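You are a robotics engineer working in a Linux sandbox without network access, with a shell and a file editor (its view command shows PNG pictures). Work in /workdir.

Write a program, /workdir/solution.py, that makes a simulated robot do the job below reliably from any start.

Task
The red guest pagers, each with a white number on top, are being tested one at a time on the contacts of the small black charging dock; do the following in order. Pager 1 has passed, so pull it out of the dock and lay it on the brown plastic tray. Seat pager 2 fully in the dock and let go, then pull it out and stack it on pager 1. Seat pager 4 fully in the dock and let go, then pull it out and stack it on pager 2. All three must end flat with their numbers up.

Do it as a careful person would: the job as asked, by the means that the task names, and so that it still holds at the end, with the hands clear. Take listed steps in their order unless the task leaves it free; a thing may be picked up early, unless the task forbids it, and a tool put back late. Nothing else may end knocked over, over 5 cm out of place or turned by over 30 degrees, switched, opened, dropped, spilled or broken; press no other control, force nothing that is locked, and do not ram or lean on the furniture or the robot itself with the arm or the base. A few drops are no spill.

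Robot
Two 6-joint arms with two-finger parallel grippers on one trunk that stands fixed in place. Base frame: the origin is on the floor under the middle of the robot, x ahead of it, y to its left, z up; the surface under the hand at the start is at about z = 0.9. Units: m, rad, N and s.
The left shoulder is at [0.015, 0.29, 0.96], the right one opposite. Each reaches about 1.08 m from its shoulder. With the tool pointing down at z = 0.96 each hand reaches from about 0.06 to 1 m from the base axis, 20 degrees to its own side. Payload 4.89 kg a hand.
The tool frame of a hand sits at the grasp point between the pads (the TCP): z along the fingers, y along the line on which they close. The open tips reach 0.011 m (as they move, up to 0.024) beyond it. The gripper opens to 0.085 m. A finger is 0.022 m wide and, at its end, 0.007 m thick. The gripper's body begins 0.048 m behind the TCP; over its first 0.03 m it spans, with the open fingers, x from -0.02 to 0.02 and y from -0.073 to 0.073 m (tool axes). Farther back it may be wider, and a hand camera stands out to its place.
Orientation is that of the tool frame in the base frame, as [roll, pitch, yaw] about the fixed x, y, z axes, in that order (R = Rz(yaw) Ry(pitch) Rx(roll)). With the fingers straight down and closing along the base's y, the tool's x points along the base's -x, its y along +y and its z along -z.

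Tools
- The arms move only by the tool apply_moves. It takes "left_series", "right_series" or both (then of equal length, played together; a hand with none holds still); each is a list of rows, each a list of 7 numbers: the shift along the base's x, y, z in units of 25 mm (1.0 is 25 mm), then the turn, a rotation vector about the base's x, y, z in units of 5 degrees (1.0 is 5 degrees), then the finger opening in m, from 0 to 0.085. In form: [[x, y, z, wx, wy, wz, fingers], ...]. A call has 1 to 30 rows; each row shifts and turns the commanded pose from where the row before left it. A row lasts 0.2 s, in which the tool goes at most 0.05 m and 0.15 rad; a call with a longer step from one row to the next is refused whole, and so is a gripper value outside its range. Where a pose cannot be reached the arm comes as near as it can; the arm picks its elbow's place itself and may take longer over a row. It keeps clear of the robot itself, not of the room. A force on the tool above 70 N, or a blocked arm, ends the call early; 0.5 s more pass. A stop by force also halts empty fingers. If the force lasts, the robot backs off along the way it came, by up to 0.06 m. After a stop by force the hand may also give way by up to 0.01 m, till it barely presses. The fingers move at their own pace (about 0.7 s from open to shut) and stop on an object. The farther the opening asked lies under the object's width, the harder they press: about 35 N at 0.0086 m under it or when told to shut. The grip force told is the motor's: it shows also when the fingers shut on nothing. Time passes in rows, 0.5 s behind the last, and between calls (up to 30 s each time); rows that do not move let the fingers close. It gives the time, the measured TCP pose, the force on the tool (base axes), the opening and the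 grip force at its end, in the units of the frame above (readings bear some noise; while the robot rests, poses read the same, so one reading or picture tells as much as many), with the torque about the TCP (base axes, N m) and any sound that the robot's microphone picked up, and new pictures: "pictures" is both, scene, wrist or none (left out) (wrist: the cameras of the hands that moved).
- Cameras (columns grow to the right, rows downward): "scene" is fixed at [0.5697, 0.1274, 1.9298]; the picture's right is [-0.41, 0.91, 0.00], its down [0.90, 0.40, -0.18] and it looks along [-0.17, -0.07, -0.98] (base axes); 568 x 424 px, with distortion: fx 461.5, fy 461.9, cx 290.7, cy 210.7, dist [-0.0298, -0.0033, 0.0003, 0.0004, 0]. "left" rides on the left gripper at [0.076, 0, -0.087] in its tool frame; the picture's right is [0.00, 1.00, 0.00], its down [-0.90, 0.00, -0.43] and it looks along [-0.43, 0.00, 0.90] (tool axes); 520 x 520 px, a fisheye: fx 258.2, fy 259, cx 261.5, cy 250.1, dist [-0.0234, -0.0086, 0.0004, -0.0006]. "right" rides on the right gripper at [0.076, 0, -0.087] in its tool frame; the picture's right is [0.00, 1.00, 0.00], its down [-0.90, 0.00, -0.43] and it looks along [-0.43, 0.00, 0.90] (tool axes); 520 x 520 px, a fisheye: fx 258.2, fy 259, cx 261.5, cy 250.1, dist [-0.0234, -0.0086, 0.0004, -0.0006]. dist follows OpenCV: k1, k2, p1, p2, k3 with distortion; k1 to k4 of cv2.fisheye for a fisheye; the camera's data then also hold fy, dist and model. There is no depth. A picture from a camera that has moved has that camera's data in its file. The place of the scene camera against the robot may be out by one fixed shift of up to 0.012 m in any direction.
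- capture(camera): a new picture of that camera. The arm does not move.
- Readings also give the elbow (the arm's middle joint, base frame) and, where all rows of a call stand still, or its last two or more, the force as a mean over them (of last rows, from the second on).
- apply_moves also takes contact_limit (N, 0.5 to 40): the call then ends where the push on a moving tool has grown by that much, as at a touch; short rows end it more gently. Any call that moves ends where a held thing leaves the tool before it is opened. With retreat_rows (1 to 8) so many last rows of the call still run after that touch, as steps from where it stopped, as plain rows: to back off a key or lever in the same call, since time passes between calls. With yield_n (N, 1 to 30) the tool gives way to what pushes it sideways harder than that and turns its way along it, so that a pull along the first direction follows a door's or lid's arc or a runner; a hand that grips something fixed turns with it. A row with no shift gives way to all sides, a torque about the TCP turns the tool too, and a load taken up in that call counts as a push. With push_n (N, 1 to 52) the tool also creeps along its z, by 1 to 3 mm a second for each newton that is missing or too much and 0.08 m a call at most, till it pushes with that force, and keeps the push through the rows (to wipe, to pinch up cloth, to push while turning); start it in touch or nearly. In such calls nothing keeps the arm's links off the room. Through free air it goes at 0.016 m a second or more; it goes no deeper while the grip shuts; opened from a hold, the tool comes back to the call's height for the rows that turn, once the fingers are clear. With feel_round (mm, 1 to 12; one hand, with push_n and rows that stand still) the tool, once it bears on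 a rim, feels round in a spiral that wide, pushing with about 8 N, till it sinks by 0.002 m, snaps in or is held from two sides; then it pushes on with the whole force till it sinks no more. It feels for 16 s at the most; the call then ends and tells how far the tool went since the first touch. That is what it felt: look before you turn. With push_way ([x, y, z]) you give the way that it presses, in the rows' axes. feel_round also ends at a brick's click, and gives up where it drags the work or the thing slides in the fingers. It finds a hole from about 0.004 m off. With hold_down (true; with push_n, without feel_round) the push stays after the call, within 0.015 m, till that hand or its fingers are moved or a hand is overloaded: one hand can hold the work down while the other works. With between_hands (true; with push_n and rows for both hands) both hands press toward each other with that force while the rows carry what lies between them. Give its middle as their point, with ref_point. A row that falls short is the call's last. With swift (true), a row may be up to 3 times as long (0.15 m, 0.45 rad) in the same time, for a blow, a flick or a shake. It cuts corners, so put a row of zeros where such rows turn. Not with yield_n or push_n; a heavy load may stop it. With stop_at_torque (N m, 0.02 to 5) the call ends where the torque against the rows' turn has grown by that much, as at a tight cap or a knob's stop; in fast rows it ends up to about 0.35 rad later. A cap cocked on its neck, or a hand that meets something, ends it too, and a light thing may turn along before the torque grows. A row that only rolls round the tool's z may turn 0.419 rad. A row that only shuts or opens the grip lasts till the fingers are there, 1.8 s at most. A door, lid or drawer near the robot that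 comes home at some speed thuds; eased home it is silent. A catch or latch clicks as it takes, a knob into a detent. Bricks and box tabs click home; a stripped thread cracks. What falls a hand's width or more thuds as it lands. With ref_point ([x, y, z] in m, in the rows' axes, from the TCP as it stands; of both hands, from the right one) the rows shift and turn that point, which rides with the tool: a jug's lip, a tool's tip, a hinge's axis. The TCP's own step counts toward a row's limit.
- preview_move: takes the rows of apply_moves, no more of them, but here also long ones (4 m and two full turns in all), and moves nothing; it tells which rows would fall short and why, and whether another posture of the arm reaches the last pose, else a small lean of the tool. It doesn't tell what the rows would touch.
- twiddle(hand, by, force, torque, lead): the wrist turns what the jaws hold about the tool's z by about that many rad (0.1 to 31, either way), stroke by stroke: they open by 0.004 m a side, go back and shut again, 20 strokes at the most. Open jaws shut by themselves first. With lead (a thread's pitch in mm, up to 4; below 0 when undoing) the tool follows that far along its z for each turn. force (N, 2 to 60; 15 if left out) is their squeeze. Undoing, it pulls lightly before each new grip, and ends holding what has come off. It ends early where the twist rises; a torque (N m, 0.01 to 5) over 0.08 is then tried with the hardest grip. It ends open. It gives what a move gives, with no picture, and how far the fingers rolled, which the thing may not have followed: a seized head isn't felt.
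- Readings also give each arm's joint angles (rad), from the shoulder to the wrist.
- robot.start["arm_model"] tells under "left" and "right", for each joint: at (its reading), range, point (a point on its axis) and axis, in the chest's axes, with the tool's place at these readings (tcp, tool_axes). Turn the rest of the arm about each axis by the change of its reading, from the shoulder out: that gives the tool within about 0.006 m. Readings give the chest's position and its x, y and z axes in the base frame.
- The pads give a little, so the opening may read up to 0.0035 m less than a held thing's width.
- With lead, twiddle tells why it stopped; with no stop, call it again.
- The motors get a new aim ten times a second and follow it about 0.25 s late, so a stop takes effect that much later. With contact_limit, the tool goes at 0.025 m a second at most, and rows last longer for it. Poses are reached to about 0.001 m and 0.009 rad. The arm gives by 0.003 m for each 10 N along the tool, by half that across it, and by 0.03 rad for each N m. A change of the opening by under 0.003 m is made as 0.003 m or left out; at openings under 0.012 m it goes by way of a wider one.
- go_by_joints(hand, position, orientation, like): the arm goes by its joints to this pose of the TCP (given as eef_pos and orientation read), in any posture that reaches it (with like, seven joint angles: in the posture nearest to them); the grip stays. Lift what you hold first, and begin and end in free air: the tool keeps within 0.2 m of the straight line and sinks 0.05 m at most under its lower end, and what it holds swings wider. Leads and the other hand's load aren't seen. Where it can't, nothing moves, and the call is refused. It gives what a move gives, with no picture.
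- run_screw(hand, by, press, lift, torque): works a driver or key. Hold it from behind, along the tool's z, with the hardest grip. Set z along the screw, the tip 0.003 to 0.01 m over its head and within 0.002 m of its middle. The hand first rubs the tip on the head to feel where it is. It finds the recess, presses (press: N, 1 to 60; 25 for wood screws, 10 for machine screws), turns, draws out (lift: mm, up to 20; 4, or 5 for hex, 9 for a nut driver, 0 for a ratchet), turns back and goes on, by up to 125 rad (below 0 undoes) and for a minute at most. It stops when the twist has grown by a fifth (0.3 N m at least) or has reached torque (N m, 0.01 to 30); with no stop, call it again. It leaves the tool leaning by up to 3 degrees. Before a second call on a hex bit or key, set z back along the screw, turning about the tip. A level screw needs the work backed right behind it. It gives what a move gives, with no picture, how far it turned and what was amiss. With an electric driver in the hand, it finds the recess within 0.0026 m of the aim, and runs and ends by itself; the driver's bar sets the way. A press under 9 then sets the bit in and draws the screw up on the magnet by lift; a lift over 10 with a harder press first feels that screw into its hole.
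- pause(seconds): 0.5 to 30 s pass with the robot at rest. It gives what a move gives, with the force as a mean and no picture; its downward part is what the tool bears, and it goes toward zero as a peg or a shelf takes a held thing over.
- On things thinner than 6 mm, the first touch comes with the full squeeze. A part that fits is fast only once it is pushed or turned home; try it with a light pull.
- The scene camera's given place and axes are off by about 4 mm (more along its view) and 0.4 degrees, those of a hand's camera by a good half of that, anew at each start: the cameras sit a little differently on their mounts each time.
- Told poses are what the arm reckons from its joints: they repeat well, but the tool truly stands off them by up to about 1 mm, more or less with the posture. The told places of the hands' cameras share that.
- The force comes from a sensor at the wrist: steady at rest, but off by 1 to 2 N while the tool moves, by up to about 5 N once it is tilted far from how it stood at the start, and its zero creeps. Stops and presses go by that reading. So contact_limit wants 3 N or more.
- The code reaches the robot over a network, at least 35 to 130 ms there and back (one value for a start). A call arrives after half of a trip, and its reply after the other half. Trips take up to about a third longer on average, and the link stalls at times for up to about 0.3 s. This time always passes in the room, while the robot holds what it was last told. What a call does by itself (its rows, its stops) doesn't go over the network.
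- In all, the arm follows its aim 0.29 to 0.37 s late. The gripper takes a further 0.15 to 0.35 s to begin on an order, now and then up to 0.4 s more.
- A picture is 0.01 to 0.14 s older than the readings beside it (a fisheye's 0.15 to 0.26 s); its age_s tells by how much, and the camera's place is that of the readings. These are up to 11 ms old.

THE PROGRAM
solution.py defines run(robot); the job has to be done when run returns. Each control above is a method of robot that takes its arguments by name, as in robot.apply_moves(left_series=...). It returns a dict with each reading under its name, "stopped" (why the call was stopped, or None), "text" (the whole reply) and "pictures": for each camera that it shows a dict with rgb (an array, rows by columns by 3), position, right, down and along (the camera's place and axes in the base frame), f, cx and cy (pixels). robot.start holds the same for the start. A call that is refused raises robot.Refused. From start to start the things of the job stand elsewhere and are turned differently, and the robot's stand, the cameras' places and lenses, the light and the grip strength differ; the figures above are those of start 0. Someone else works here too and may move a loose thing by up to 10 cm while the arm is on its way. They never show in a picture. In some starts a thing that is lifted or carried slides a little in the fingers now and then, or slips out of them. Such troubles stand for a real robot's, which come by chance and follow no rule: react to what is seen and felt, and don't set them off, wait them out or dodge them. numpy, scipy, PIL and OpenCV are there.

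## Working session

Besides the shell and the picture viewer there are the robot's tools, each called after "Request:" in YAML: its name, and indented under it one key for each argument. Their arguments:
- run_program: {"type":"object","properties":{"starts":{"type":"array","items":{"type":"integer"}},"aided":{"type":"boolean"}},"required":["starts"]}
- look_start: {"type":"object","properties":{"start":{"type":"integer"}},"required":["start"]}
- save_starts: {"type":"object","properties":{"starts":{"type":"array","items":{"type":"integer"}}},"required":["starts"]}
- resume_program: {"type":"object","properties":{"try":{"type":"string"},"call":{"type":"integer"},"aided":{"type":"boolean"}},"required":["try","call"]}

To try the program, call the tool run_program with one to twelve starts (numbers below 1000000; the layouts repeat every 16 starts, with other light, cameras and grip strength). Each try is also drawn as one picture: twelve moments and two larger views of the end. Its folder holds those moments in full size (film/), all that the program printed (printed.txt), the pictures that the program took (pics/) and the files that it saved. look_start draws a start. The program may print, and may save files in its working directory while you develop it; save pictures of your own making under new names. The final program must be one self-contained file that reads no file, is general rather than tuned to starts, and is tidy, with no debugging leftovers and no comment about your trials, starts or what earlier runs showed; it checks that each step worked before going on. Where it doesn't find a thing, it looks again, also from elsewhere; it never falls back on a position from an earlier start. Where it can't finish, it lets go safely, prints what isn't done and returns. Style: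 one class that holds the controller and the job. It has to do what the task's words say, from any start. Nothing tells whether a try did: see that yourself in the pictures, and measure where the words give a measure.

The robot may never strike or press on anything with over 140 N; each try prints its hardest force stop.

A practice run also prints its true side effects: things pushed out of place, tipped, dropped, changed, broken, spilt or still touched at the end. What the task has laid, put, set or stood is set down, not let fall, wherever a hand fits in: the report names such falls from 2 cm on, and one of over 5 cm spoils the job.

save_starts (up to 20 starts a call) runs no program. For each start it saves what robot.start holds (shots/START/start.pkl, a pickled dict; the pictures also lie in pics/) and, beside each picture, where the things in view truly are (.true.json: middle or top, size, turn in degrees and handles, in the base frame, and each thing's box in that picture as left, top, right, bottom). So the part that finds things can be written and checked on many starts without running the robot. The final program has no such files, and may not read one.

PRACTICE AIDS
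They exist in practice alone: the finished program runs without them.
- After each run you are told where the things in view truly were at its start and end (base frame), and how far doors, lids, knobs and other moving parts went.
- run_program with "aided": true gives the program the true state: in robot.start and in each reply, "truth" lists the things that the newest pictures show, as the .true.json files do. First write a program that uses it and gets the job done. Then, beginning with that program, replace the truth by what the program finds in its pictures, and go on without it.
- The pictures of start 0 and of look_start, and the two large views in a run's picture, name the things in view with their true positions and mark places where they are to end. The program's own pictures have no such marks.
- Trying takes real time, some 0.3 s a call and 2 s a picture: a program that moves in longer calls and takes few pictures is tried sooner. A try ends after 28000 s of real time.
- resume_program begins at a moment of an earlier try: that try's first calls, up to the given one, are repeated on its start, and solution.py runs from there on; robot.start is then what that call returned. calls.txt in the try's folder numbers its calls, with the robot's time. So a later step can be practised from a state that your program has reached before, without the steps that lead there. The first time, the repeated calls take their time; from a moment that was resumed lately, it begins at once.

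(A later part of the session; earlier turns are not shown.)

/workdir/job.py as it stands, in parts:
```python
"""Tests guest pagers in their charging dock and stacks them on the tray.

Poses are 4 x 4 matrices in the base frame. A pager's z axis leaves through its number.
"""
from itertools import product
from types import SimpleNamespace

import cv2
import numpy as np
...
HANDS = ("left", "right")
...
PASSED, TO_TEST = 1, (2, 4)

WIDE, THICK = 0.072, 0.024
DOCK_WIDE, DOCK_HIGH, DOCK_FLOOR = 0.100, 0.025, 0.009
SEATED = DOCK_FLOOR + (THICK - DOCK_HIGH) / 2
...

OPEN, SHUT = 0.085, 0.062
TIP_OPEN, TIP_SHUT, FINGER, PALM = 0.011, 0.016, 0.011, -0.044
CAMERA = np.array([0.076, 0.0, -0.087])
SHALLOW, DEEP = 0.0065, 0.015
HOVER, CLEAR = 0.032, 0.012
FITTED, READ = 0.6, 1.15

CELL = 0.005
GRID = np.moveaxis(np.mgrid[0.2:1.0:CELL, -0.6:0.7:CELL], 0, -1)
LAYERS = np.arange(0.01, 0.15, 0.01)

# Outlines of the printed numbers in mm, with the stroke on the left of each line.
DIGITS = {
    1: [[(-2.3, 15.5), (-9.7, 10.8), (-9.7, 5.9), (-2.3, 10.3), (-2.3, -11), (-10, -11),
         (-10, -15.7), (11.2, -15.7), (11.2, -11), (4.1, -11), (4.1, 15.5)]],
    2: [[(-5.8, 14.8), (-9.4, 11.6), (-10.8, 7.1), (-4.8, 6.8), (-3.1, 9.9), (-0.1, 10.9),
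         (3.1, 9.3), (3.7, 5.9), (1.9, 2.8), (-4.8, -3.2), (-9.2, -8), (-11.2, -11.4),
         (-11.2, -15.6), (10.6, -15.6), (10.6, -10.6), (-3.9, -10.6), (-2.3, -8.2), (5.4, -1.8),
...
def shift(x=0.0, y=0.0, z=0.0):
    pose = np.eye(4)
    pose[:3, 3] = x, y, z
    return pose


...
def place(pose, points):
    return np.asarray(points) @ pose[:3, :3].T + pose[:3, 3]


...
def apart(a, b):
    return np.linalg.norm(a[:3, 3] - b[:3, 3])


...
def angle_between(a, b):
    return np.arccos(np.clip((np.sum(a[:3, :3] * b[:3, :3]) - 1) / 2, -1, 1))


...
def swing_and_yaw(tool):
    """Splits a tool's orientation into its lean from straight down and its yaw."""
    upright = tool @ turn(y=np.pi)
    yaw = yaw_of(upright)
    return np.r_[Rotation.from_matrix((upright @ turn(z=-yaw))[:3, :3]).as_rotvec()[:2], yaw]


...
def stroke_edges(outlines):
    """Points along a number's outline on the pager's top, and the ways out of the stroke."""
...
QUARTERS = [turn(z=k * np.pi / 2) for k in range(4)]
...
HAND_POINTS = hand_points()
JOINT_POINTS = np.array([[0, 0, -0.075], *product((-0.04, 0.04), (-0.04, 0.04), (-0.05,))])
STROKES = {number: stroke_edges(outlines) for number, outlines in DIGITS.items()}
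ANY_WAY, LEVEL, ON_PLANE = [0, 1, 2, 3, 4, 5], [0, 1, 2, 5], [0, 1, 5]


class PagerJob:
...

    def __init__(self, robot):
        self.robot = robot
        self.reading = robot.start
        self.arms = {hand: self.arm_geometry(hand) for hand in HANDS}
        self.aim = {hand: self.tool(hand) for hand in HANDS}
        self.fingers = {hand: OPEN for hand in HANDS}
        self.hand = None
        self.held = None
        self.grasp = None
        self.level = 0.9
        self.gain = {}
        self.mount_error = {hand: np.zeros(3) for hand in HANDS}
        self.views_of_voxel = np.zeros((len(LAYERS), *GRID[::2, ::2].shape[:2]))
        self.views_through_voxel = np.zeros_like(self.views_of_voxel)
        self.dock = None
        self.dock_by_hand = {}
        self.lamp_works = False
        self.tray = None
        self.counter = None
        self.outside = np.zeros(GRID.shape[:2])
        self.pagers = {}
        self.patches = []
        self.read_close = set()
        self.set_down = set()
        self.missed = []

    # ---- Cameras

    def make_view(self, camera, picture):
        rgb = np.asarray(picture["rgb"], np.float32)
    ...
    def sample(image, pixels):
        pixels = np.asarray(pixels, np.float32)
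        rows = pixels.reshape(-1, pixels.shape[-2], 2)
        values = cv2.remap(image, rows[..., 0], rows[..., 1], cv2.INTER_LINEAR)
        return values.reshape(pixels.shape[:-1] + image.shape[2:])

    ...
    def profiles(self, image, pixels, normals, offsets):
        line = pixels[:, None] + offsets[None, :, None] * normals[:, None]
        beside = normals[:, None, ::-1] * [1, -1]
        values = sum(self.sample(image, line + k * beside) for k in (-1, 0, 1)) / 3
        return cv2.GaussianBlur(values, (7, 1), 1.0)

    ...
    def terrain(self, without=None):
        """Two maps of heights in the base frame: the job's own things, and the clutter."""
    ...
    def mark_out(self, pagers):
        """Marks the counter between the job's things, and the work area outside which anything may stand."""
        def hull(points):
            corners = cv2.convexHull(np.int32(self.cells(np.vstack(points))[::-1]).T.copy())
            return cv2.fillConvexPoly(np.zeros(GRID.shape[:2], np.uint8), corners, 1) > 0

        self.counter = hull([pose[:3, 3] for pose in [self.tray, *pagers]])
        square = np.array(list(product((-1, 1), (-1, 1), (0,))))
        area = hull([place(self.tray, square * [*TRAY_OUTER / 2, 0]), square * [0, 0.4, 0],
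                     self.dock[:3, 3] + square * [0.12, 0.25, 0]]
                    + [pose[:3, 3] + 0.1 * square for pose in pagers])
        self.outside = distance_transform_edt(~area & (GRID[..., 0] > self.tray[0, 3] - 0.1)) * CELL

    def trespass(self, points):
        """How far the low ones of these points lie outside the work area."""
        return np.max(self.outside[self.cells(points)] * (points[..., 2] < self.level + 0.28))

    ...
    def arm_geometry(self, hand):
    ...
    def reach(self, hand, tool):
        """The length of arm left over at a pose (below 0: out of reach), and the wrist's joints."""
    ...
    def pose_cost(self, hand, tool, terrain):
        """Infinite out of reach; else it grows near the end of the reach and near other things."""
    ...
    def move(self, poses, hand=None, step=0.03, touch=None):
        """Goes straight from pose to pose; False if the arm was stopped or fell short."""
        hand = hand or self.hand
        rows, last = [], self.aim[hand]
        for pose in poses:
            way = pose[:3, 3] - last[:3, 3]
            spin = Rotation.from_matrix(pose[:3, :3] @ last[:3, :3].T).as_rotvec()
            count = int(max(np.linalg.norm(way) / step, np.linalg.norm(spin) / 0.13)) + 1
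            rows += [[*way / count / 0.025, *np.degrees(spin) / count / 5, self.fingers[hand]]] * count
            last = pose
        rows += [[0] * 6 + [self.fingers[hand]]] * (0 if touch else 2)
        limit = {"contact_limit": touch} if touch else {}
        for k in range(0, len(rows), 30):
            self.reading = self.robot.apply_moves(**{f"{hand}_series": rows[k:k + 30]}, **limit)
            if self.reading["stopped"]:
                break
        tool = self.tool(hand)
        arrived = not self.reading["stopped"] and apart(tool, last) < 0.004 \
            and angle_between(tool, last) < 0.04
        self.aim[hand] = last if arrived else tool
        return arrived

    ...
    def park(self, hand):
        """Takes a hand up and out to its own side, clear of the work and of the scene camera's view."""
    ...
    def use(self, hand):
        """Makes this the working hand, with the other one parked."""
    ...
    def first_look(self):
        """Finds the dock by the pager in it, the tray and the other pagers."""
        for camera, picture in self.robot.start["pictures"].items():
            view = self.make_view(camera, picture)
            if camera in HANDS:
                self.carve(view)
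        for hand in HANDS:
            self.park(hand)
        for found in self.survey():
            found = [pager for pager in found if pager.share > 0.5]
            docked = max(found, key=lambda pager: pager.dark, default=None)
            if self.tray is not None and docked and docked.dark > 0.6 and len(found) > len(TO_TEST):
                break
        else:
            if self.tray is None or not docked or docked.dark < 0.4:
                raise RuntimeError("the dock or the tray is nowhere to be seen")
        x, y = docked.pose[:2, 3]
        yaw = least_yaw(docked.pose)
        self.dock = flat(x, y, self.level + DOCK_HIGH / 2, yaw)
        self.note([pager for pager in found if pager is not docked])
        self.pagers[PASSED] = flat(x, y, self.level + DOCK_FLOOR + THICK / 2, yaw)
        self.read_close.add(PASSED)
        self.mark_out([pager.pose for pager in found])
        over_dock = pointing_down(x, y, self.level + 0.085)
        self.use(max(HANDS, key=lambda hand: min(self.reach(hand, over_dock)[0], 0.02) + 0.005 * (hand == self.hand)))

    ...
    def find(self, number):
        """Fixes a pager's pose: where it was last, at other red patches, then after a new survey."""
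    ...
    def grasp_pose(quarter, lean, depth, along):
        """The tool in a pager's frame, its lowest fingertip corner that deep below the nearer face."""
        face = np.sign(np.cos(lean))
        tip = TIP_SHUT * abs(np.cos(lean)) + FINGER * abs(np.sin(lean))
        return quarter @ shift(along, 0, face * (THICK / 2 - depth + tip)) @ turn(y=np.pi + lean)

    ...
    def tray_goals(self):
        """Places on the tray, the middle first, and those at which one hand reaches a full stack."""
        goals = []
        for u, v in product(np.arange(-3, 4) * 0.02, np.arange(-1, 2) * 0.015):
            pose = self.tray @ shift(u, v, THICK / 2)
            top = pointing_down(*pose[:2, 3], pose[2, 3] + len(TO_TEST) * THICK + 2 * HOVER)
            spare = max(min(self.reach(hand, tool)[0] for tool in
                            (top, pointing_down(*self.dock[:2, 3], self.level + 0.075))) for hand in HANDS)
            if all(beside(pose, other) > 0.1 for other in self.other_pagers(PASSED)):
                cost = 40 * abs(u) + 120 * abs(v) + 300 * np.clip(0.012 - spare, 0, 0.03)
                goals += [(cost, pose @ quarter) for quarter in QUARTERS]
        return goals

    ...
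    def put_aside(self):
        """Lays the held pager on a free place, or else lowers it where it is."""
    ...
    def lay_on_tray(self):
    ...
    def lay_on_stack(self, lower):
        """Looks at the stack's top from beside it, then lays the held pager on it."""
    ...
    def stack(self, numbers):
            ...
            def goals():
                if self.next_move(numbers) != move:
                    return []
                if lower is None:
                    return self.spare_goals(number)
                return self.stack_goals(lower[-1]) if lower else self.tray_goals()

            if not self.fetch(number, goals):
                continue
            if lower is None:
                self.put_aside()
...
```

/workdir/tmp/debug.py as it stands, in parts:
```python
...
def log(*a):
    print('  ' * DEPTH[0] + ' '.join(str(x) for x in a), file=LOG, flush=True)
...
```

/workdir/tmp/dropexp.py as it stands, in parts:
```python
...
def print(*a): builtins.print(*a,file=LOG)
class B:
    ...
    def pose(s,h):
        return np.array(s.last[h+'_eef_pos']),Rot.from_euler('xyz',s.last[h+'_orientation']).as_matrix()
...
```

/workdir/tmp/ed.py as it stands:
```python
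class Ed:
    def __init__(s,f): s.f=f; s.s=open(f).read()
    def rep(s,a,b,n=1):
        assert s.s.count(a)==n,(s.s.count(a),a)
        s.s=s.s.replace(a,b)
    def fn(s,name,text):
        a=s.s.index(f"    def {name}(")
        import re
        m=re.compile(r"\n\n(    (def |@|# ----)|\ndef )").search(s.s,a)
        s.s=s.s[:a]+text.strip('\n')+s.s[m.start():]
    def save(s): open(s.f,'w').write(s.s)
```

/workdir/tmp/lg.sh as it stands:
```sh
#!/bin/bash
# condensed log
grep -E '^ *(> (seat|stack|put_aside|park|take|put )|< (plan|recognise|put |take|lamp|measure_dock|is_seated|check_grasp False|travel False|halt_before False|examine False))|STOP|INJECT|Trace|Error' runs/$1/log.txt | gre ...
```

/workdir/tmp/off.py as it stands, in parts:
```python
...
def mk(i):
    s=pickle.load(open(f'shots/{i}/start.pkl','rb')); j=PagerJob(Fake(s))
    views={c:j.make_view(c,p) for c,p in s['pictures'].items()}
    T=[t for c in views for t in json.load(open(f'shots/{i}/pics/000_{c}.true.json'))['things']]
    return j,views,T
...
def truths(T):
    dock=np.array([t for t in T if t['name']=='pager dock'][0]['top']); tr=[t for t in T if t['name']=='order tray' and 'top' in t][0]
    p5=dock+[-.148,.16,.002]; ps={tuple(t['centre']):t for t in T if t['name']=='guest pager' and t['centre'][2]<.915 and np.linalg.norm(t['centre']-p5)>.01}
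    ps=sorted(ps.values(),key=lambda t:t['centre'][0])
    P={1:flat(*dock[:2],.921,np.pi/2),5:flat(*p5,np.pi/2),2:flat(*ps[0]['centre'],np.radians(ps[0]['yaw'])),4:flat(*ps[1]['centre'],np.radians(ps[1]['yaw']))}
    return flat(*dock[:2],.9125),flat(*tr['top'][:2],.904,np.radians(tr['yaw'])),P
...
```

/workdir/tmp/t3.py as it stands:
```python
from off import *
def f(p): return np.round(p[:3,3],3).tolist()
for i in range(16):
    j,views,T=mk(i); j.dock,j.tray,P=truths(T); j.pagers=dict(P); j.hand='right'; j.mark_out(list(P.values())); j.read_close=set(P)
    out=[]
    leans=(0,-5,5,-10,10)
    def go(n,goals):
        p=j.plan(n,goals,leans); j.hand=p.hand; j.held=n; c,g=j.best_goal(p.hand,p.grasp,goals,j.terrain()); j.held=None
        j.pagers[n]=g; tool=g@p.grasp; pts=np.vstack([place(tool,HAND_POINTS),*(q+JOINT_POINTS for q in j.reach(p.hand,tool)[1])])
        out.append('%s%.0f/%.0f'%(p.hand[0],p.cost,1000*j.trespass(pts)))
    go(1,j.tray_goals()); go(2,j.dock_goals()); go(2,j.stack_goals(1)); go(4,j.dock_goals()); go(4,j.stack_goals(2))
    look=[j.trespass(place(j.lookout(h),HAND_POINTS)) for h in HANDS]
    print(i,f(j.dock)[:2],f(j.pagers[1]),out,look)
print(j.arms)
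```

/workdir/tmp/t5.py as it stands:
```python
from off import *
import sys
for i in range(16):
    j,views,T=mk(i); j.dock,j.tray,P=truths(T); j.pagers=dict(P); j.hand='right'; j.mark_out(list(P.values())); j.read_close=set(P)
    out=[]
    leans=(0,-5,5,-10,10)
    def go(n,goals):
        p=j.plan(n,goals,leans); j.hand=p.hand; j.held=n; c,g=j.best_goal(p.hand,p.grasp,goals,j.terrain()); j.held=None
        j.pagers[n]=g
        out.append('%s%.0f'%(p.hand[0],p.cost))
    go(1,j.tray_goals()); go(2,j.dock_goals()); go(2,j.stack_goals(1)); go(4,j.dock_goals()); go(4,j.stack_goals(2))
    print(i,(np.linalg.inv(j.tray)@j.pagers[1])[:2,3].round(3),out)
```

```bash
cd /workdir && python tmp/t3.py | cut -c1-150 | head -17; cat > tmp/t6.py <<'EOF'
from off import *
for i in (0,2,9,14):
    j,views,T=mk(i); j.dock,j.tray,P=truths(T); j.pagers=dict(P); j.hand='right'; j.mark_out(list(P.values())); j.read_close=set(P)
    j.pagers[1]=j.tray@shift(z=.012); j.pagers[2]=j.tray@shift(z=.036)
    ter=j.terrain(4); print(i,P[4][:2,3],j.dock[:2,3])
    for q in QUARTERS:
        tool=P[4]@j.grasp_pose(q,0,SHALLOW,0)
        for h in HANDS:
            s,joints=j.reach(h,tool)
            if joints is None: continue
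            print('  ',h,'yaw %.0f'%np.degrees(swing_and_yaw(tool)[2]),'cost %.1f'%j.pose_cost(h,tool,ter),'hand %.3f'%j.trespass(place(tool,HAND_POINTS)),[round(j.trespass(x+JOINT_POINTS),3) for x in joints],joints.round(2).tolist())
EOF
python tmp/t6.py
```

```text
0 [0.768, -0.04] [0.408, 0.272, 0.916] ['r2/0', 'r3/0', 'r2/0', 'l6/0', 'r6/0'] [np.float64(0.0), np.float64(0.0)]
1 [0.768, -0.04] [0.419, 0.248, 0.916] ['r3/0', 'r2/0', 'r3/0', 'l7/0', 'r7/0'] [np.float64(0.0), np.float64(0.0)]
2 [0.818, -0.09] [0.541, 0.24, 0.916] ['r2/0', 'r3/0', 'r2/0', 'l17/0', 'r6/0'] [np.float64(0.0), np.float64(0.0)]
3 [0.718, 0.01] [0.414, 0.375, 0.916] ['r5/0', 'r2/0', 'r4/0', 'r3/0', 'l6/0'] [np.float64(0.0), np.float64(0.0)]
4 [0.768, -0.04] [0.442, 0.237, 0.916] ['r2/0', 'r3/0', 'r2/0', 'r3/0', 'r2/0'] [np.float64(0.0), np.float64(0.0)]
5 [0.768, -0.04] [0.495, 0.295, 0.916] ['r2/0', 'r2/0', 'r2/0', 'r3/0', 'r2/0'] [np.float64(0.0), np.float64(0.0)]
6 [0.818, 0.01] [0.443, 0.292, 0.916] ['r3/0', 'r3/0', 'r3/0', 'l6/0', 'r7/0'] [np.float64(0.0), np.float64(0.0)]
7 [0.768, -0.04] [0.422, 0.217, 0.916] ['r3/0', 'r2/0', 'r3/0', 'r2/0', 'r3/0'] [np.float64(0.0), np.float64(0.0)]
8 [0.768, 0.01] [0.43, 0.367, 0.916] ['r7/0', 'r3/0', 'r4/0', 'r3/0', 'l6/0'] [np.float64(0.0), np.float64(0.0)]
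9 [0.818, -0.04] [0.477, 0.323, 0.916] ['r6/0', 'r2/0', 'r2/0', 'l11/0', 'r7/0'] [np.float64(0.0), np.float64(0.0)]
10 [0.768, -0.09] [0.442, 0.259, 0.916] ['r2/0', 'r2/0', 'r2/0', 'l8/0', 'r6/0'] [np.float64(0.0), np.float64(0.0)]
11 [0.818, -0.04] [0.467, 0.266, 0.916] ['r2/0', 'r3/0', 'r2/0', 'r2/0', 'r2/0'] [np.float64(0.0), np.float64(0.0)]
12 [0.818, -0.04] [0.479, 0.203, 0.916] ['r2/0', 'r2/0', 'r2/0', 'r3/0', 'r2/0'] [np.float64(0.0), np.float64(0.0)]
13 [0.818, -0.04] [0.487, 0.305, 0.916] ['r2/0', 'r2/0', 'r2/0', 'r3/0', 'r2/0'] [np.float64(0.0), np.float64(0.0)]
14 [0.768, -0.04] [0.433, 0.203, 0.916] ['r2/0', 'r3/0', 'r2/0', 'l6/0', 'r6/0'] [np.float64(0.0), np.float64(0.0)]
15 [0.768, 0.01] [0.386, 0.379, 0.916] ['r5/0', 'r2/0', 'r3/0', 'l7/0', 'l2/0'] [np.float64(0.0), np.float64(0.0)]
{'left': namespace(base=array([0.06  , 0.42  , 0.9601]), length=np.float64(0.8170201760966114), offset=np.float64(0.13402558), link=np.float64(0.10005
0 [ 0.597 -0.151] [ 0.768 -0.04 ]
   left yaw 99 cost 0.0 hand 0.000 [np.float64(0.0), np.float64(0.0)] [[0.6, -0.15, 1.18], [0.6, 0.02, 1.18]]
   right yaw 99 cost 2.5 hand 0.000 [np.float64(0.0), np.float64(0.005)] [[0.6, -0.15, 1.18], [0.53, -0.3, 1.18]]
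   left yaw -81 cost 0.0 hand 0.000 [np.float64(0.0), np.float64(0.0)] [[0.6, -0.15, 1.18], [0.6, 0.02, 1.18]]
   right yaw -81 cost 2.5 hand 0.000 [np.float64(0.0), np.float64(0.005)] [[0.6, -0.15, 1.18], [0.53, -0.3, 1.18]]
   left yaw 9 cost 0.0 hand 0.000 [np.float64(0.0), np.float64(0.0)] [[0.6, -0.15, 1.18], [0.6, 0.02, 1.18]]
   right yaw 9 cost 2.5 hand 0.000 [np.float64(0.0), np.float64(0.005)] [[0.6, -0.15, 1.18], [0.53, -0.3, 1.18]]
2 [ 0.615 -0.27 ] [ 0.818 -0.09 ]
   left yaw -80 cost 1.2 hand 0.000 [np.float64(0.0), np.float64(0.0)] [[0.62, -0.27, 1.18], [0.63, -0.1, 1.18]]
   right yaw -80 cost 32.5 hand 0.000 [np.float64(0.0), np.float64(0.065)] [[0.62, -0.27, 1.18], [0.52, -0.41, 1.18]]
   left yaw 10 cost 1.2 hand 0.000 [np.float64(0.0), np.float64(0.0)] [[0.62, -0.27, 1.18], [0.63, -0.1, 1.18]]
   right yaw 10 cost 32.5 hand 0.000 [np.float64(0.0), np.float64(0.065)] [[0.62, -0.27, 1.18], [0.52, -0.41, 1.18]]
   left yaw 100 cost 1.2 hand 0.000 [np.float64(0.0), np.float64(0.0)] [[0.62, -0.27, 1.18], [0.63, -0.1, 1.18]]
   right yaw 100 cost 32.5 hand 0.000 [np.float64(0.0), np.float64(0.065)] [[0.62, -0.27, 1.18], [0.52, -0.41, 1.18]]
9 [ 0.609 -0.183] [ 0.818 -0.04 ]
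   left yaw 22 cost 0.0 hand 0.000 [np.float64(0.0), np.float64(0.0)] [[0.61, -0.18, 1.18], [0.61, -0.02, 1.18]]
   right yaw 22 cost 15.0 hand 0.000 [np.float64(0.0), np.float64(0.03)] [[0.61, -0.18, 1.18], [0.53, -0.33, 1.18]]
   right yaw 112 cost 15.0 hand 0.000 [np.float64(0.0), np.float64(0.03)] [[0.61, -0.18, 1.18], [0.53, -0.33, 1.18]]
   left yaw -158 cost 0.0 hand 0.000 [np.float64(0.0), np.float64(0.0)] [[0.61, -0.18, 1.18], [0.61, -0.02, 1.18]]
   left yaw -68 cost 0.0 hand 0.000 [np.float64(0.0), np.float64(0.0)] [[0.61, -0.18, 1.18], [0.61, -0.02, 1.18]]
   right yaw -68 cost 15.0 hand 0.000 [np.float64(0.0), np.float64(0.03)] [[0.61, -0.18, 1.18], [0.53, -0.33, 1.18]]
14 [ 0.519 -0.207] [ 0.768 -0.04 ]
   left yaw -95 cost 0.0 hand 0.000 [np.float64(0.0), np.float64(0.0)] [[0.52, -0.21, 1.18], [0.54, -0.04, 1.18]]
   right yaw -95 cost 19.0 hand 0.000 [np.float64(0.0), np.float64(0.038)] [[0.52, -0.21, 1.18], [0.44, -0.36, 1.18]]
   left yaw -5 cost 0.0 hand 0.000 [np.float64(0.0), np.float64(0.0)] [[0.52, -0.21, 1.18], [0.54, -0.04, 1.18]]
   right yaw -5 cost 19.0 hand 0.000 [np.float64(0.0), np.float64(0.038)] [[0.52, -0.21, 1.18], [0.44, -0.36, 1.18]]
   left yaw 85 cost 0.0 hand 0.000 [np.float64(0.0), np.float64(0.0)] [[0.52, -0.21, 1.18], [0.54, -0.04, 1.18]]
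   right yaw 85 cost 19.0 hand 0.000 [np.float64(0.0), np.float64(0.038)] [[0.52, -0.21, 1.18], [0.44, -0.36, 1.18]]
```

```bash
cd /workdir && python - <<'EOF'
import sys; sys.path.insert(0,'tmp')
from ed import Ed
e=Ed('job.py')
e.rep("[pose[:3, 3] + 0.1 * square for pose in pagers]","[pose[:3, 3] + square * [0.1, 0.2, 0] for pose in pagers]")
e.rep("cost = 40 * abs(u) + 120 * abs(v) + 300 * np.clip(0.012 - spare, 0, 0.03)","cost = 90 * abs(u) + 180 * abs(v) + 400 * np.clip(0.012 - spare, 0, 0.03)")
e.save()
EOF
python tmp/t5.py
```

```text
0 [0. 0.] ['r2', 'r3', 'r2', 'r2', 'r2']
1 [-0.  0.] ['r3', 'r2', 'r3', 'r3', 'r3']
2 [0. 0.] ['r2', 'r3', 'r2', 'r2', 'r2']
3 [-0.02  -0.015] ['r7', 'r2', 'r5', 'r3', 'l6']
4 [0. 0.] ['r2', 'r3', 'r2', 'r3', 'r2']
5 [ 0. -0.] ['r2', 'r2', 'r2', 'r3', 'r2']
6 [0. 0.] ['r3', 'r3', 'r3', 'r3', 'r3']
7 [0. 0.] ['r3', 'r2', 'r3', 'r2', 'r3']
8 [0.02 0.  ] ['l8', 'l3', 'l2', 'l3', 'l2']
9 [-0.06  -0.015] ['r10', 'r2', 'r2', 'r2', 'r3']
10 [ 0. -0.] ['r2', 'r2', 'r2', 'r3', 'r2']
11 [-0.  0.] ['r2', 'r3', 'r2', 'r2', 'r2']
12 [ 0. -0.] ['r2', 'r2', 'r2', 'r3', 'r2']
13 [0. 0.] ['r2', 'r2', 'r2', 'r3', 'r2']
14 [-0.  0.] ['r2', 'r3', 'r2', 'r2', 'r2']
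15 [0.04 0.  ] ['r7', 'r2', 'r5', 'r3', 'l6']
```

```bash
cd /workdir && tmp/lg.sh 015_start79 130 | sed -n '/INJECT/,$p' | head -90
```

```text
INJECT edge row 4 [0.42  0.385 1.   ] 0.03681612363888753
< travel False  
< put False  
< plan {cost=0.215 hand=left grasp=T(0.0000 0.0000 0.0130 y180 l0)}  
< recognise None  
< examine False  
< recognise {P(0.5089 0.3987 0.9160 y10.0 t0.0) nNone } ERR [0.9 0.7 0. ] yaw -0.0 
< recognise {P(0.5090 0.3986 0.9160 y9.9 t0.0) nNone } ERR [1.  0.6 0. ] yaw -0.1 
< recognise {P(0.5090 0.3984 0.9160 y9.8 t0.0) nNone } ERR [1.  0.4 0. ] yaw -0.2 
< recognise {P(0.5089 0.3987 0.9160 y10.0 t0.0) nNone } ERR [0.9 0.7 0. ] yaw -0.0 
< recognise {P(0.5086 0.3989 0.9160 y10.1 t0.0) nNone } ERR [0.6 0.9 0. ] yaw 0.1 
< recognise {P(0.5090 0.3987 0.9160 y10.0 t0.0) nNone } ERR [1.  0.7 0. ] yaw 0.0 
< recognise {P(0.5091 0.3987 0.9160 y10.1 t0.0) nNone } ERR [1.1 0.7 0. ] yaw 0.1 
< recognise {P(0.5085 0.3992 0.9160 y10.3 t0.0) nNone } ERR [0.5 1.2 0. ] yaw 0.3 
< recognise {P(0.5080 0.3993 0.9160 y10.0 t0.0) nNone } ERR [0.  1.3 0. ] yaw 0.0 
< plan {cost=inf hand=left grasp=None}  
< plan {cost=29.060 hand=left grasp=P(-0.0160 0.0000 -0.0158 y180.0 t20.0)}  
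> take 4 P(-0.0160 0.0000 -0.0158 y180.0 t20.0)
< take True  
> put_aside
> put P(0.5600 0.0300 0.9360 y-150.0 t90.0)
< check_grasp False pager in tool [-8.815, 0.765, 18.841] at P(0.5616 0.0291 0.9588 y-150.1 t89.9) 
< put True  
< recognise {P(0.5626 0.0288 0.9355 y-150.5 t89.3) n4 } ERR [ 1.6  0.8 -0.5] yaw -12.5 
< recognise {P(0.5615 0.0281 0.9371 y-150.0 t89.9) n4 } ERR [0.5 0.1 1.1] yaw -12.0 
< plan {cost=inf hand=left grasp=None}  
< plan {cost=22.027 hand=left grasp=T(0.0000 0.0000 0.0164 y0 l30)}  
> take 4 T(0.0000 0.0000 0.0164 y0 l30)
< travel False  
< take False  
< recognise {P(0.5625 0.0284 0.9355 y-150.4 t89.5) n4 } ERR [ 1.5  0.4 -0.5] yaw -12.4 
< recognise {P(0.5614 0.0279 0.9369 y-150.0 t90.0) n4 } ERR [ 0.4 -0.1  0.9] yaw -12.0 
< plan {cost=inf hand=left grasp=None}  
< plan {cost=22.784 hand=left grasp=T(0.0000 0.0000 0.0163 y180 l40)}  
> take 4 T(0.0000 0.0000 0.0163 y180 l40)
< take True  
> put_aside
> put P(0.5600 0.0300 0.9120 y180.0 t0.0)
< put True  
< plan {cost=0.108 hand=left grasp=T(0.0000 0.0000 0.0130 y180 l0)}  
< recognise {P(0.5611 0.0302 0.9120 y179.7 t0.0) n4 } ERR [1.1 0.2 0. ] yaw -0.3 
< plan {cost=0.113 hand=left grasp=T(0.0000 0.0000 0.0130 y180 l0)}  
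> take 4 T(0.0000 0.0000 0.0130 y180 l0)
< recognise {P(0.5614 0.0302 0.9120 y179.8 t0.0) n4 } ERR [1.4 0.2 0. ] yaw -0.2 
< take True  
< recognise {P(0.3831 0.3832 0.9400 y-173.7 t0.0) n2 } ERR [0.1 1.2 0. ] yaw 0.3 
> put P(0.3831 0.3832 0.9640 y-173.7 t0.0) 0.000
INJECT edge row 4 [0.421 0.386 1.   ] 0.04270703599644316
< travel False  
< put False  
< plan {cost=0.219 hand=left grasp=T(0.0000 0.0000 0.0130 y180 l0)}  
< recognise None  
< recognise {P(0.4551 0.3937 0.9393 y85.2 t84.4) nNone } ERR [ 3.1  0.7 -0.7] yaw 8.2 
< recognise {P(0.4557 0.3938 0.9366 y83.8 t90.4) nNone } ERR [ 3.7  0.8 -3.4] yaw 6.8 
< recognise {P(0.4532 0.3936 0.9401 y174.2 t87.4) n4 } ERR [1.2 0.6 0.1] yaw 7.2 
< plan {cost=inf hand=left grasp=None}  
< plan {cost=56.642 hand=left grasp=P(0.0000 0.0000 0.0080 y180.0 t90.0)}  
> take 4 P(0.0000 0.0000 0.0080 y180.0 t90.0)
< take True  
> put_aside
> put P(0.5600 0.0300 0.9360 y90.0 t90.0)
< check_grasp False pager in tool [9.171, 0.721, 0.529] at P(0.5599 0.0300 0.9613 y89.4 t90.0) 
< put True  
< recognise {P(0.5617 0.0309 0.9348 y90.0 t85.3) n4 } ERR [ 1.7  0.9 -1.2] yaw -19.0 
< recognise {P(0.5608 0.0307 0.9365 y90.6 t89.6) n4 } ERR [0.8 0.7 0.5] yaw -18.4 
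< plan {cost=inf hand=left grasp=None}  
< plan {cost=20.966 hand=left grasp=T(0.0000 0.0000 0.0164 y180 l30)}  
> take 4 T(0.0000 0.0000 0.0164 y180 l30)
< check_grasp False pager in tool [8.178, -0.0, 14.165] at P(0.5611 0.0290 0.9365 y90.5 t89.7) 
< take False  
< recognise {P(0.5624 0.0310 0.9355 y89.4 t85.6) n4 } ERR [ 1.4  0.  -0.5] yaw -37.6 
< travel False  
< recognise {P(0.5615 0.0312 0.9368 y89.8 t89.3) n4 } ERR [0.5 0.2 0.8] yaw -37.2 
< plan {cost=inf hand=left grasp=None}  
< plan {cost=23.802 hand=left grasp=T(0.0000 0.0000 0.0163 y0 l40)}  
> take 4 T(0.0000 0.0000 0.0163 y0 l40)
< take True  
> put_aside
> put P(0.5600 0.0300 0.9120 y0.0 t0.0)
< put True  
< plan {cost=0.109 hand=left grasp=T(0.0000 0.0000 0.0130 y0 l0)}  
< recognise {P(0.5595 0.0300 0.9120 y-0.4 t0.0) n4 } ERR [0.5 1.  0. ] yaw -0.4 
< plan {cost=0.117 hand=left grasp=T(0.0000 0.0000 0.0130 y0 l0)}  
> take 4 T(0.0000 0.0000 0.0130 y0 l0)
< recognise {P(0.5596 0.0299 0.9120 y-0.1 t0.0) n4 } ERR [0.6 0.9 0. ] yaw -0.1 
< take True  
< recognise {P(0.3831 0.3828 0.9400 y-173.8 t0.0) n2 } ERR [0.1 0.8 0. ] yaw 0.2 
> put P(0.3831 0.3828 0.9640 y6.2 t0.0) 0.000
< put True  
< recognise {P(0.3840 0.3828 0.9640 y6.1 t0.0) n4 } ERR [1.  0.8 0. ] yaw 0.1 
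```

```bash
cd /workdir && for r in runs/014_start* runs/015_start*; do grep -B4 '< travel False' $r/log.txt | awk -v r=$r 'BEGIN{RS="--\n"} !/INJECT/ && !/left the tool/ && !/o 0.08[0-9]* [0-9.]+ *\n.*o 0.08/ {print r; print}' ; done | cut -c1-260 | grep -v capture | head -60
```

```text
runs/015_start79
    < plan {cost=22.027 hand=left grasp=T(0.0000 0.0000 0.0164 y0 l30)}  (0.2s)
    > take 4 T(0.0000 0.0000 0.0164 y0 l30)
      > travel T(0.5244 0.0072 0.9520 y-151 l59)
        #138 t=239.7 left rows=24 lim=None -> [0.5242, 0.008, 0.9846] F [-0.5, -3.2, 0.3] o 0.0853 0.1  
      < travel False  (0.0s)

runs/015_start79
        < recognise {pose=P(0.5624 0.0310 0.9355 y89.4 t85.6) number=4 score=1.356} ERR [ 1.4  0.  -0.5] yaw -37.6 (0.4s)
        > travel T(0.5631 0.0960 1.0255 y-91 l0)
          #206 t=374.2 left rows=29 lim=None -> [0.5635, 0.0917, 1.0264] F [0.2, -0.4, 0.1] o 0.0853 0.1  
        < travel False  (0.0s)
```

```bash
cd /workdir && cat > tmp/resid.py <<'EOF'
import re,glob,sys,numpy as np
R=[]
for f in sorted(sum((glob.glob(f'runs/{k}_start*/log.txt') for k in sys.argv[1:]),[])):
    goal=None
    for n,l in enumerate(open(f)):
        m=re.search(r'> travel [TP]\((\S+) (\S+) (\S+)',l)
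        if m: goal=np.array([float(x) for x in m.groups()]); last=None
        m=re.search(r'rows=\d+ lim=(\S+) -> \[(.*?)\]',l)
        if m: last=np.array(eval(m.group(2))); lim=m.group(1); stop='STOP' in l or 'INJECT' in l
        if '< travel True' in l and goal is not None and last is not None:
            R.append((f,n,lim,1000*(last-goal)))
for lim in set(r[2] for r in R):
    E=np.array([r[3] for r in R if r[2]==lim]); print(lim,len(E),'mean',E.mean(0).round(2),'rms',E.std(0).round(2),'p95',np.percentile(np.abs(E),95,0).round(1),'max',np.abs(E).max(0).round(1))
for r in R:
    if np.linalg.norm(r[3][:2])>2: print(r[0],r[1],r[2],r[3].round(1))
EOF
python tmp/resid.py 014 015 | head -50
```

```text
None 709 mean [-0.02 -0.04 -0.07] rms [0.61 0.66 0.56] p95 [1.2 1.3 1.1] max [1.9 3.1 2.4]
6 40 mean [0.03 0.02 0.07] rms [0.62 0.82 0.82] p95 [1.5 1.9 1.6] max [1.5 2.1 1.9]
runs/014_start40/log.txt 263 None [ 1.6 -1.2 -0.8]
runs/015_start32/log.txt 323 None [-0.1  2.3  1.1]
runs/015_start32/log.txt 331 None [ 0.4  2.5 -0.1]
runs/015_start32/log.txt 345 6 [0.1 2.1 0.5]
runs/015_start32/log.txt 355 None [0.1 2.1 0.4]
runs/015_start32/log.txt 539 None [ 1.6 -1.8 -0.1]
runs/015_start32/log.txt 545 None [ 1.8 -1.8 -0.6]
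runs/015_start32/log.txt 551 None [ 1.9 -2.6 -1.3]
runs/015_start32/log.txt 561 None [ 1.9 -2.4 -0.9]
runs/015_start32/log.txt 573 None [ 1.2 -1.9 -0.6]
runs/015_start39/log.txt 332 6 [0.5 2.  1.9]
runs/015_start46/log.txt 216 None [-0.2  2.  -0.5]
runs/015_start51/log.txt 211 None [ 1.9 -0.9  0.4]
runs/015_start51/log.txt 522 None [-1.1  1.8  1.1]
runs/015_start57/log.txt 513 None [0.8 2.  0.6]
runs/015_start57/log.txt 521 None [ 1.   2.5 -0.4]
runs/015_start72/log.txt 551 None [-0.1 -2.2  1.3]
runs/015_start79/log.txt 345 None [ 1.6 -1.9 -0.1]
runs/015_start79/log.txt 532 None [ 0.1 -2.3  0.1]
runs/015_start79/log.txt 558 None [-1.1 -3.1 -0.1]
```

```bash
cd /workdir && python - <<'EOF'
import sys; sys.path.insert(0,'tmp')
from ed import Ed
e=Ed('job.py')
e.rep('''"""Tests guest pagers in their charging dock and stacks them on the tray.

Poses are 4 x 4 matrices in the base frame. A pager's z axis leaves through its number.
"""''','''"""Tests guest pagers in their charging dock and stacks them on the tray.

The pagers and the dock are located by fitting their shapes and numbers to the pictures.
A pager is gripped by two sides, carried low and set down by touch. Each step is looked at
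afterwards; a pager that has slipped or was moved is found again, righted and taken anew.

Poses are 4 x 4 matrices in the base frame. A pager's z axis leaves through its number.
"""''')
e.rep("WIDE, THICK = 0.072, 0.024\n","# The sizes of a pager, the dock and the tray.\nWIDE, THICK = 0.072, 0.024\n")
e.rep('''OPEN, SHUT = 0.085, 0.062
''','''# The hand: its openings, its extent in the tool frame, how deep it grips and how high it keeps.
OPEN, SHUT = 0.085, 0.062
''')
e.rep('''HOVER, CLEAR = 0.032, 0.012
FITTED, READ = 0.6, 1.15

CELL = 0.005''','''HOVER, CLEAR = 0.032, 0.012

# The least scores at which a pager counts as fitted, and its number as read.
FITTED, READ = 0.6, 1.15

# The map of the counter: its cells, and the heights at which it is searched for things in the way.
CELL = 0.005''')
e.rep('''STROKES = {number: stroke_edges(outlines) for number, outlines in DIGITS.items()}
ANY_WAY''','''STROKES = {number: stroke_edges(outlines) for number, outlines in DIGITS.items()}

# Which of the three shifts and three turns a fit may change.
ANY_WAY''')
e.fn('__init__','''
    def __init__(self, robot):
        self.robot = robot
        self.reading = robot.start
        self.arms = {hand: self.arm_geometry(hand) for hand in HANDS}
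        self.aim = {hand: self.tool(hand) for hand in HANDS}
        self.fingers = {hand: OPEN for hand in HANDS}
        self.hand = None            # the working hand
        self.held = None            # the number of the pager in it
        self.grasp = None           # the tool's pose in that pager's frame
        self.missed = []            # tool poses at which a grip has just failed

        self.gain = {}              # each camera's white balance
        self.mount_error = {hand: np.zeros(3) for hand in HANDS}
        self.views_of_voxel = np.zeros((len(LAYERS), *GRID[::2, ::2].shape[:2]))
        self.views_through_voxel = np.zeros_like(self.views_of_voxel)
        self.level = 0.9            # the counter's height
        self.counter = None         # the cells between the job's things
        self.outside = np.zeros(GRID.shape[:2])

        self.dock = None
        self.dock_by_hand = {}
        self.lamp_works = False
        self.tray = None
        self.pagers = {}            # poses by number
        self.patches = []           # poses of red things whose number is not known
        self.read_close = set()     # pagers whose pose is known from close by
        self.set_down = set()       # pagers that were put where they lie, and did not fall there
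''')
e.rep('''        beside = normals[:, None, ::-1] * [1, -1]
        values = sum(self.sample(image, line + k * beside) for k in (-1, 0, 1)) / 3''','''        sideways = normals[:, None, ::-1] * [1, -1]
        values = sum(self.sample(image, line + k * sideways) for k in (-1, 0, 1)) / 3''')
e.rep('''        tool = self.tool(hand)
        arrived = not self.reading["stopped"] and apart(tool, last) < 0.004 \\
            and angle_between(tool, last) < 0.04
        self.aim[hand] = last if arrived else tool
        return arrived''','''        tool = self.tool(hand)
        miss = apart(tool, last)
        arrived = not self.reading["stopped"] and miss < 0.004 and angle_between(tool, last) < 0.04
        self.aim[hand] = last if arrived and miss < 0.0015 else tool
        return arrived''')
e.rep('''        self.use(max(HANDS, key=lambda hand: min(self.reach(hand, over_dock)[0], 0.02) + 0.005 * (hand == self.hand)))''',
'''        spare = {hand: min(self.reach(hand, over_dock)[0], 0.02) for hand in HANDS}
        self.use(max(HANDS, key=lambda hand: spare[hand] + 0.005 * (hand == self.hand)))''')
e.rep('''            if lower is None:
                self.put_aside()
            elif self.lay_on_stack(lower) if lower else self.lay_on_tray():
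                self.find(number)
''','''            if lower is None:
                self.put_aside()
                continue
            laid = self.lay_on_stack(lower) if lower else self.lay_on_tray()
            if laid:
                self.find(number)
''')
e.fn('run','''
    def withdraw(self):
        """Sets down what is still held and takes the hand clear."""
        try:
            if self.held is not None:
                self.put_aside()
            if self.hand:
                self.park(self.hand)
        except Exception as trouble:
            print(f"The hand could not be taken clear: {trouble}.")

    def run(self):
        stacked = [PASSED]
        steps = [(f"lay pager {PASSED} on the tray", self.stack, list(stacked))]
        for number in TO_TEST:
            stacked.append(number)
            steps += [(f"seat pager {number} in the dock", self.seat, number),
                      (f"stack pager {number} on pager {stacked[-2]}", self.stack, list(stacked))]
        try:
            self.first_look()
            while steps:
                text, action, argument = steps[0]
                action(argument)
                print(f"Done: {text}.")
                steps.pop(0)
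        except Exception as trouble:
            print(f"Stopped: {trouble}. Not done: {'; '.join(step[0] for step in steps)}.")
        self.withdraw()
''')
e.save()
EOF
awk 'length>104 {print FILENAME":"FNR": "length": "$0}' job.py; tail -48 job.py
```

```text
job.py:112: 106:     """1 if a pager's number squarely faces the eye, -1 if its underside does, 0 if it is seen edge-on."""
job.py:448: 108:         spokes = list(product((-0.024, -0.008, 0.008, 0.024), (0.041, 0.044, 0.047, 0.05, 0.053), (0.004,)))
job.py:459: 106:                 pose, share = max((self.fit([view], patch @ turn(z=a), ON_PLANE, (.015, .008, .004, .002))
job.py:537: 111:         patches = [p for p in self.red_patches(views[-1], self.other_pagers(wanted)) if beside(p, near) < 0.08]
job.py:556: 109:                     self.pagers[result.number] = self.rested(views, result, self.other_pagers(result.number))
job.py:570: 108:             if number in (wanted, self.held) or (number == result.number and number not in self.read_close):
job.py:605: 106:         lamp, twin = (np.median(self.sample(view.rgb[..., 0], self.project(view, place(dock, p + spots))))
job.py:612: 105:         """Counts for each voxel the views that see it, and those that see something light through it."""
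job.py:614: 105:         points = np.array([np.dstack([cells, np.full(cells.shape[:2], self.level + z)]) for z in LAYERS])
job.py:652: 109:         """Marks the counter between the job's things, and the work area outside which anything may stand."""
job.py:749: 106:         """The room to leave under a held pager, which may slide down as far as the fingers overlap it."""
job.py:792: 105:             needed.append(max(lowest, z + self.depth_in(heights, place(poses[-1], body)) + room - 0.002))
job.py:907: 105:         """The dock's pose. Seeing it with the hand turned two ways also sets the hand's camera right."""
job.py:976: 109:                     and apart(result.pose, expected) < 0.008 and tilt_of(expected) < 0.1 < result.pose[2, 2]:
job.py:977: 107:                 result.number, result.pose, result.score = wanted, turned_like(result.pose, expected), READ
job.py:1001: 107:                 and beside(pose, pager) < WIDE and pose[2, 3] > pager[2, 3] + 0.006 and other != self.held]
job.py:1054: 105:                 cost = self.pose_cost(hand, tool, terrain) + 4 * (hand != self.hand) + 250 * abs(along) \
job.py:1058: 117:                     + sum(6 for miss in self.missed if apart(tool, miss) < 0.015 and angle_between(tool, miss) < 0.4)
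job.py:1079: 107:                             (top, pointing_down(*self.dock[:2, 3], self.level + 0.075))) for hand in HANDS)
job.py:1089: 109:         """Free places on the counter that both hands reach; a pager gets a quarter turn toward number up."""
job.py:1095: 109:                        if r > 0.06 and all(self.reach(hand, pointing_down(*spot, self.level + 0.1))[0] > 0.02
job.py:1114: 111:         for slide, pitch in ((0, 0), (0.008, 0), (0.008, 0.25), (0.008, -0.25), (0.014, 0.35), (0.014, -0.35)):
job.py:1115: 118:             seed = shift(*expected[:3, 3] - [0, 0, slide]) @ turn(*pitch * axis) @ shift(*-expected[:3, 3]) @ expected
job.py:1117: 111:             results.append(self.refine([view], turned, others, number, (0.004,) if number else (0.008, 0.006)))
job.py:1121: 108:         if best.score < FITTED or best.number not in (None, self.held) or apart(best.pose, expected) > 0.03:
job.py:1134: 114:             seen, share = self.fit([view], pager, ON_PLANE, (.004, .002, .0015), others=self.other_pagers(number))
job.py:1242: 105:         """Takes a pager such that it can go to a goal; lays it aside first where that isn't possible."""
job.py:1270: 106:         """Carries the pager to beside a goal and checks the grasp; gives the view from there, or None."""
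job.py:1317: 106:         if number not in self.set_down or number not in self.pagers or tilt_of(self.pagers[number]) > 0.1:
job.py:1321: 105:             return self.on_tray(pager, -0.004) and abs(pager[2, 3] - self.tray[2, 3] - THICK / 2) < 0.005
job.py:1335: 113:                 return self.deliver(self.tray_goals(), TRAY_HIGH - TRAY_FLOOR) and self.look_at_tray(self.look())
job.py:1366: 107:                 if on_it or (beside(pose, self.pagers[below]) < 0.085 if k else self.on_tray(pose, -0.03)):
                return self.stack_goals(lower[-1]) if lower else self.tray_goals()

            if not self.fetch(number, goals):
                continue
            if lower is None:
                self.put_aside()
                continue
            laid = self.lay_on_stack(lower) if lower else self.lay_on_tray()
            if laid:
                self.find(number)
            elif self.held is not None:
                self.put_aside()
                if lower:
                    self.find(lower[-1])
                self.look_at_tray(self.look())
        raise RuntimeError(f"pager {numbers[-1]} doesn't stay in its place on the tray")

    def withdraw(self):
        """Sets down what is still held and takes the hand clear."""
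        try:
            if self.held is not None:
                self.put_aside()
            if self.hand:
                self.park(self.hand)
        except Exception as trouble:
            print(f"The hand could not be taken clear: {trouble}.")

    def run(self):
        stacked = [PASSED]
        steps = [(f"lay pager {PASSED} on the tray", self.stack, list(stacked))]
        for number in TO_TEST:
            stacked.append(number)
            steps += [(f"seat pager {number} in the dock", self.seat, number),
                      (f"stack pager {number} on pager {stacked[-2]}", self.stack, list(stacked))]
        try:
            self.first_look()
            while steps:
                text, action, argument = steps[0]
                action(argument)
                print(f"Done: {text}.")
                steps.pop(0)
        except Exception as trouble:
            print(f"Stopped: {trouble}. Not done: {'; '.join(step[0] for step in steps)}.")
        self.withdraw()


def run(robot):
    PagerJob(robot).run()
```

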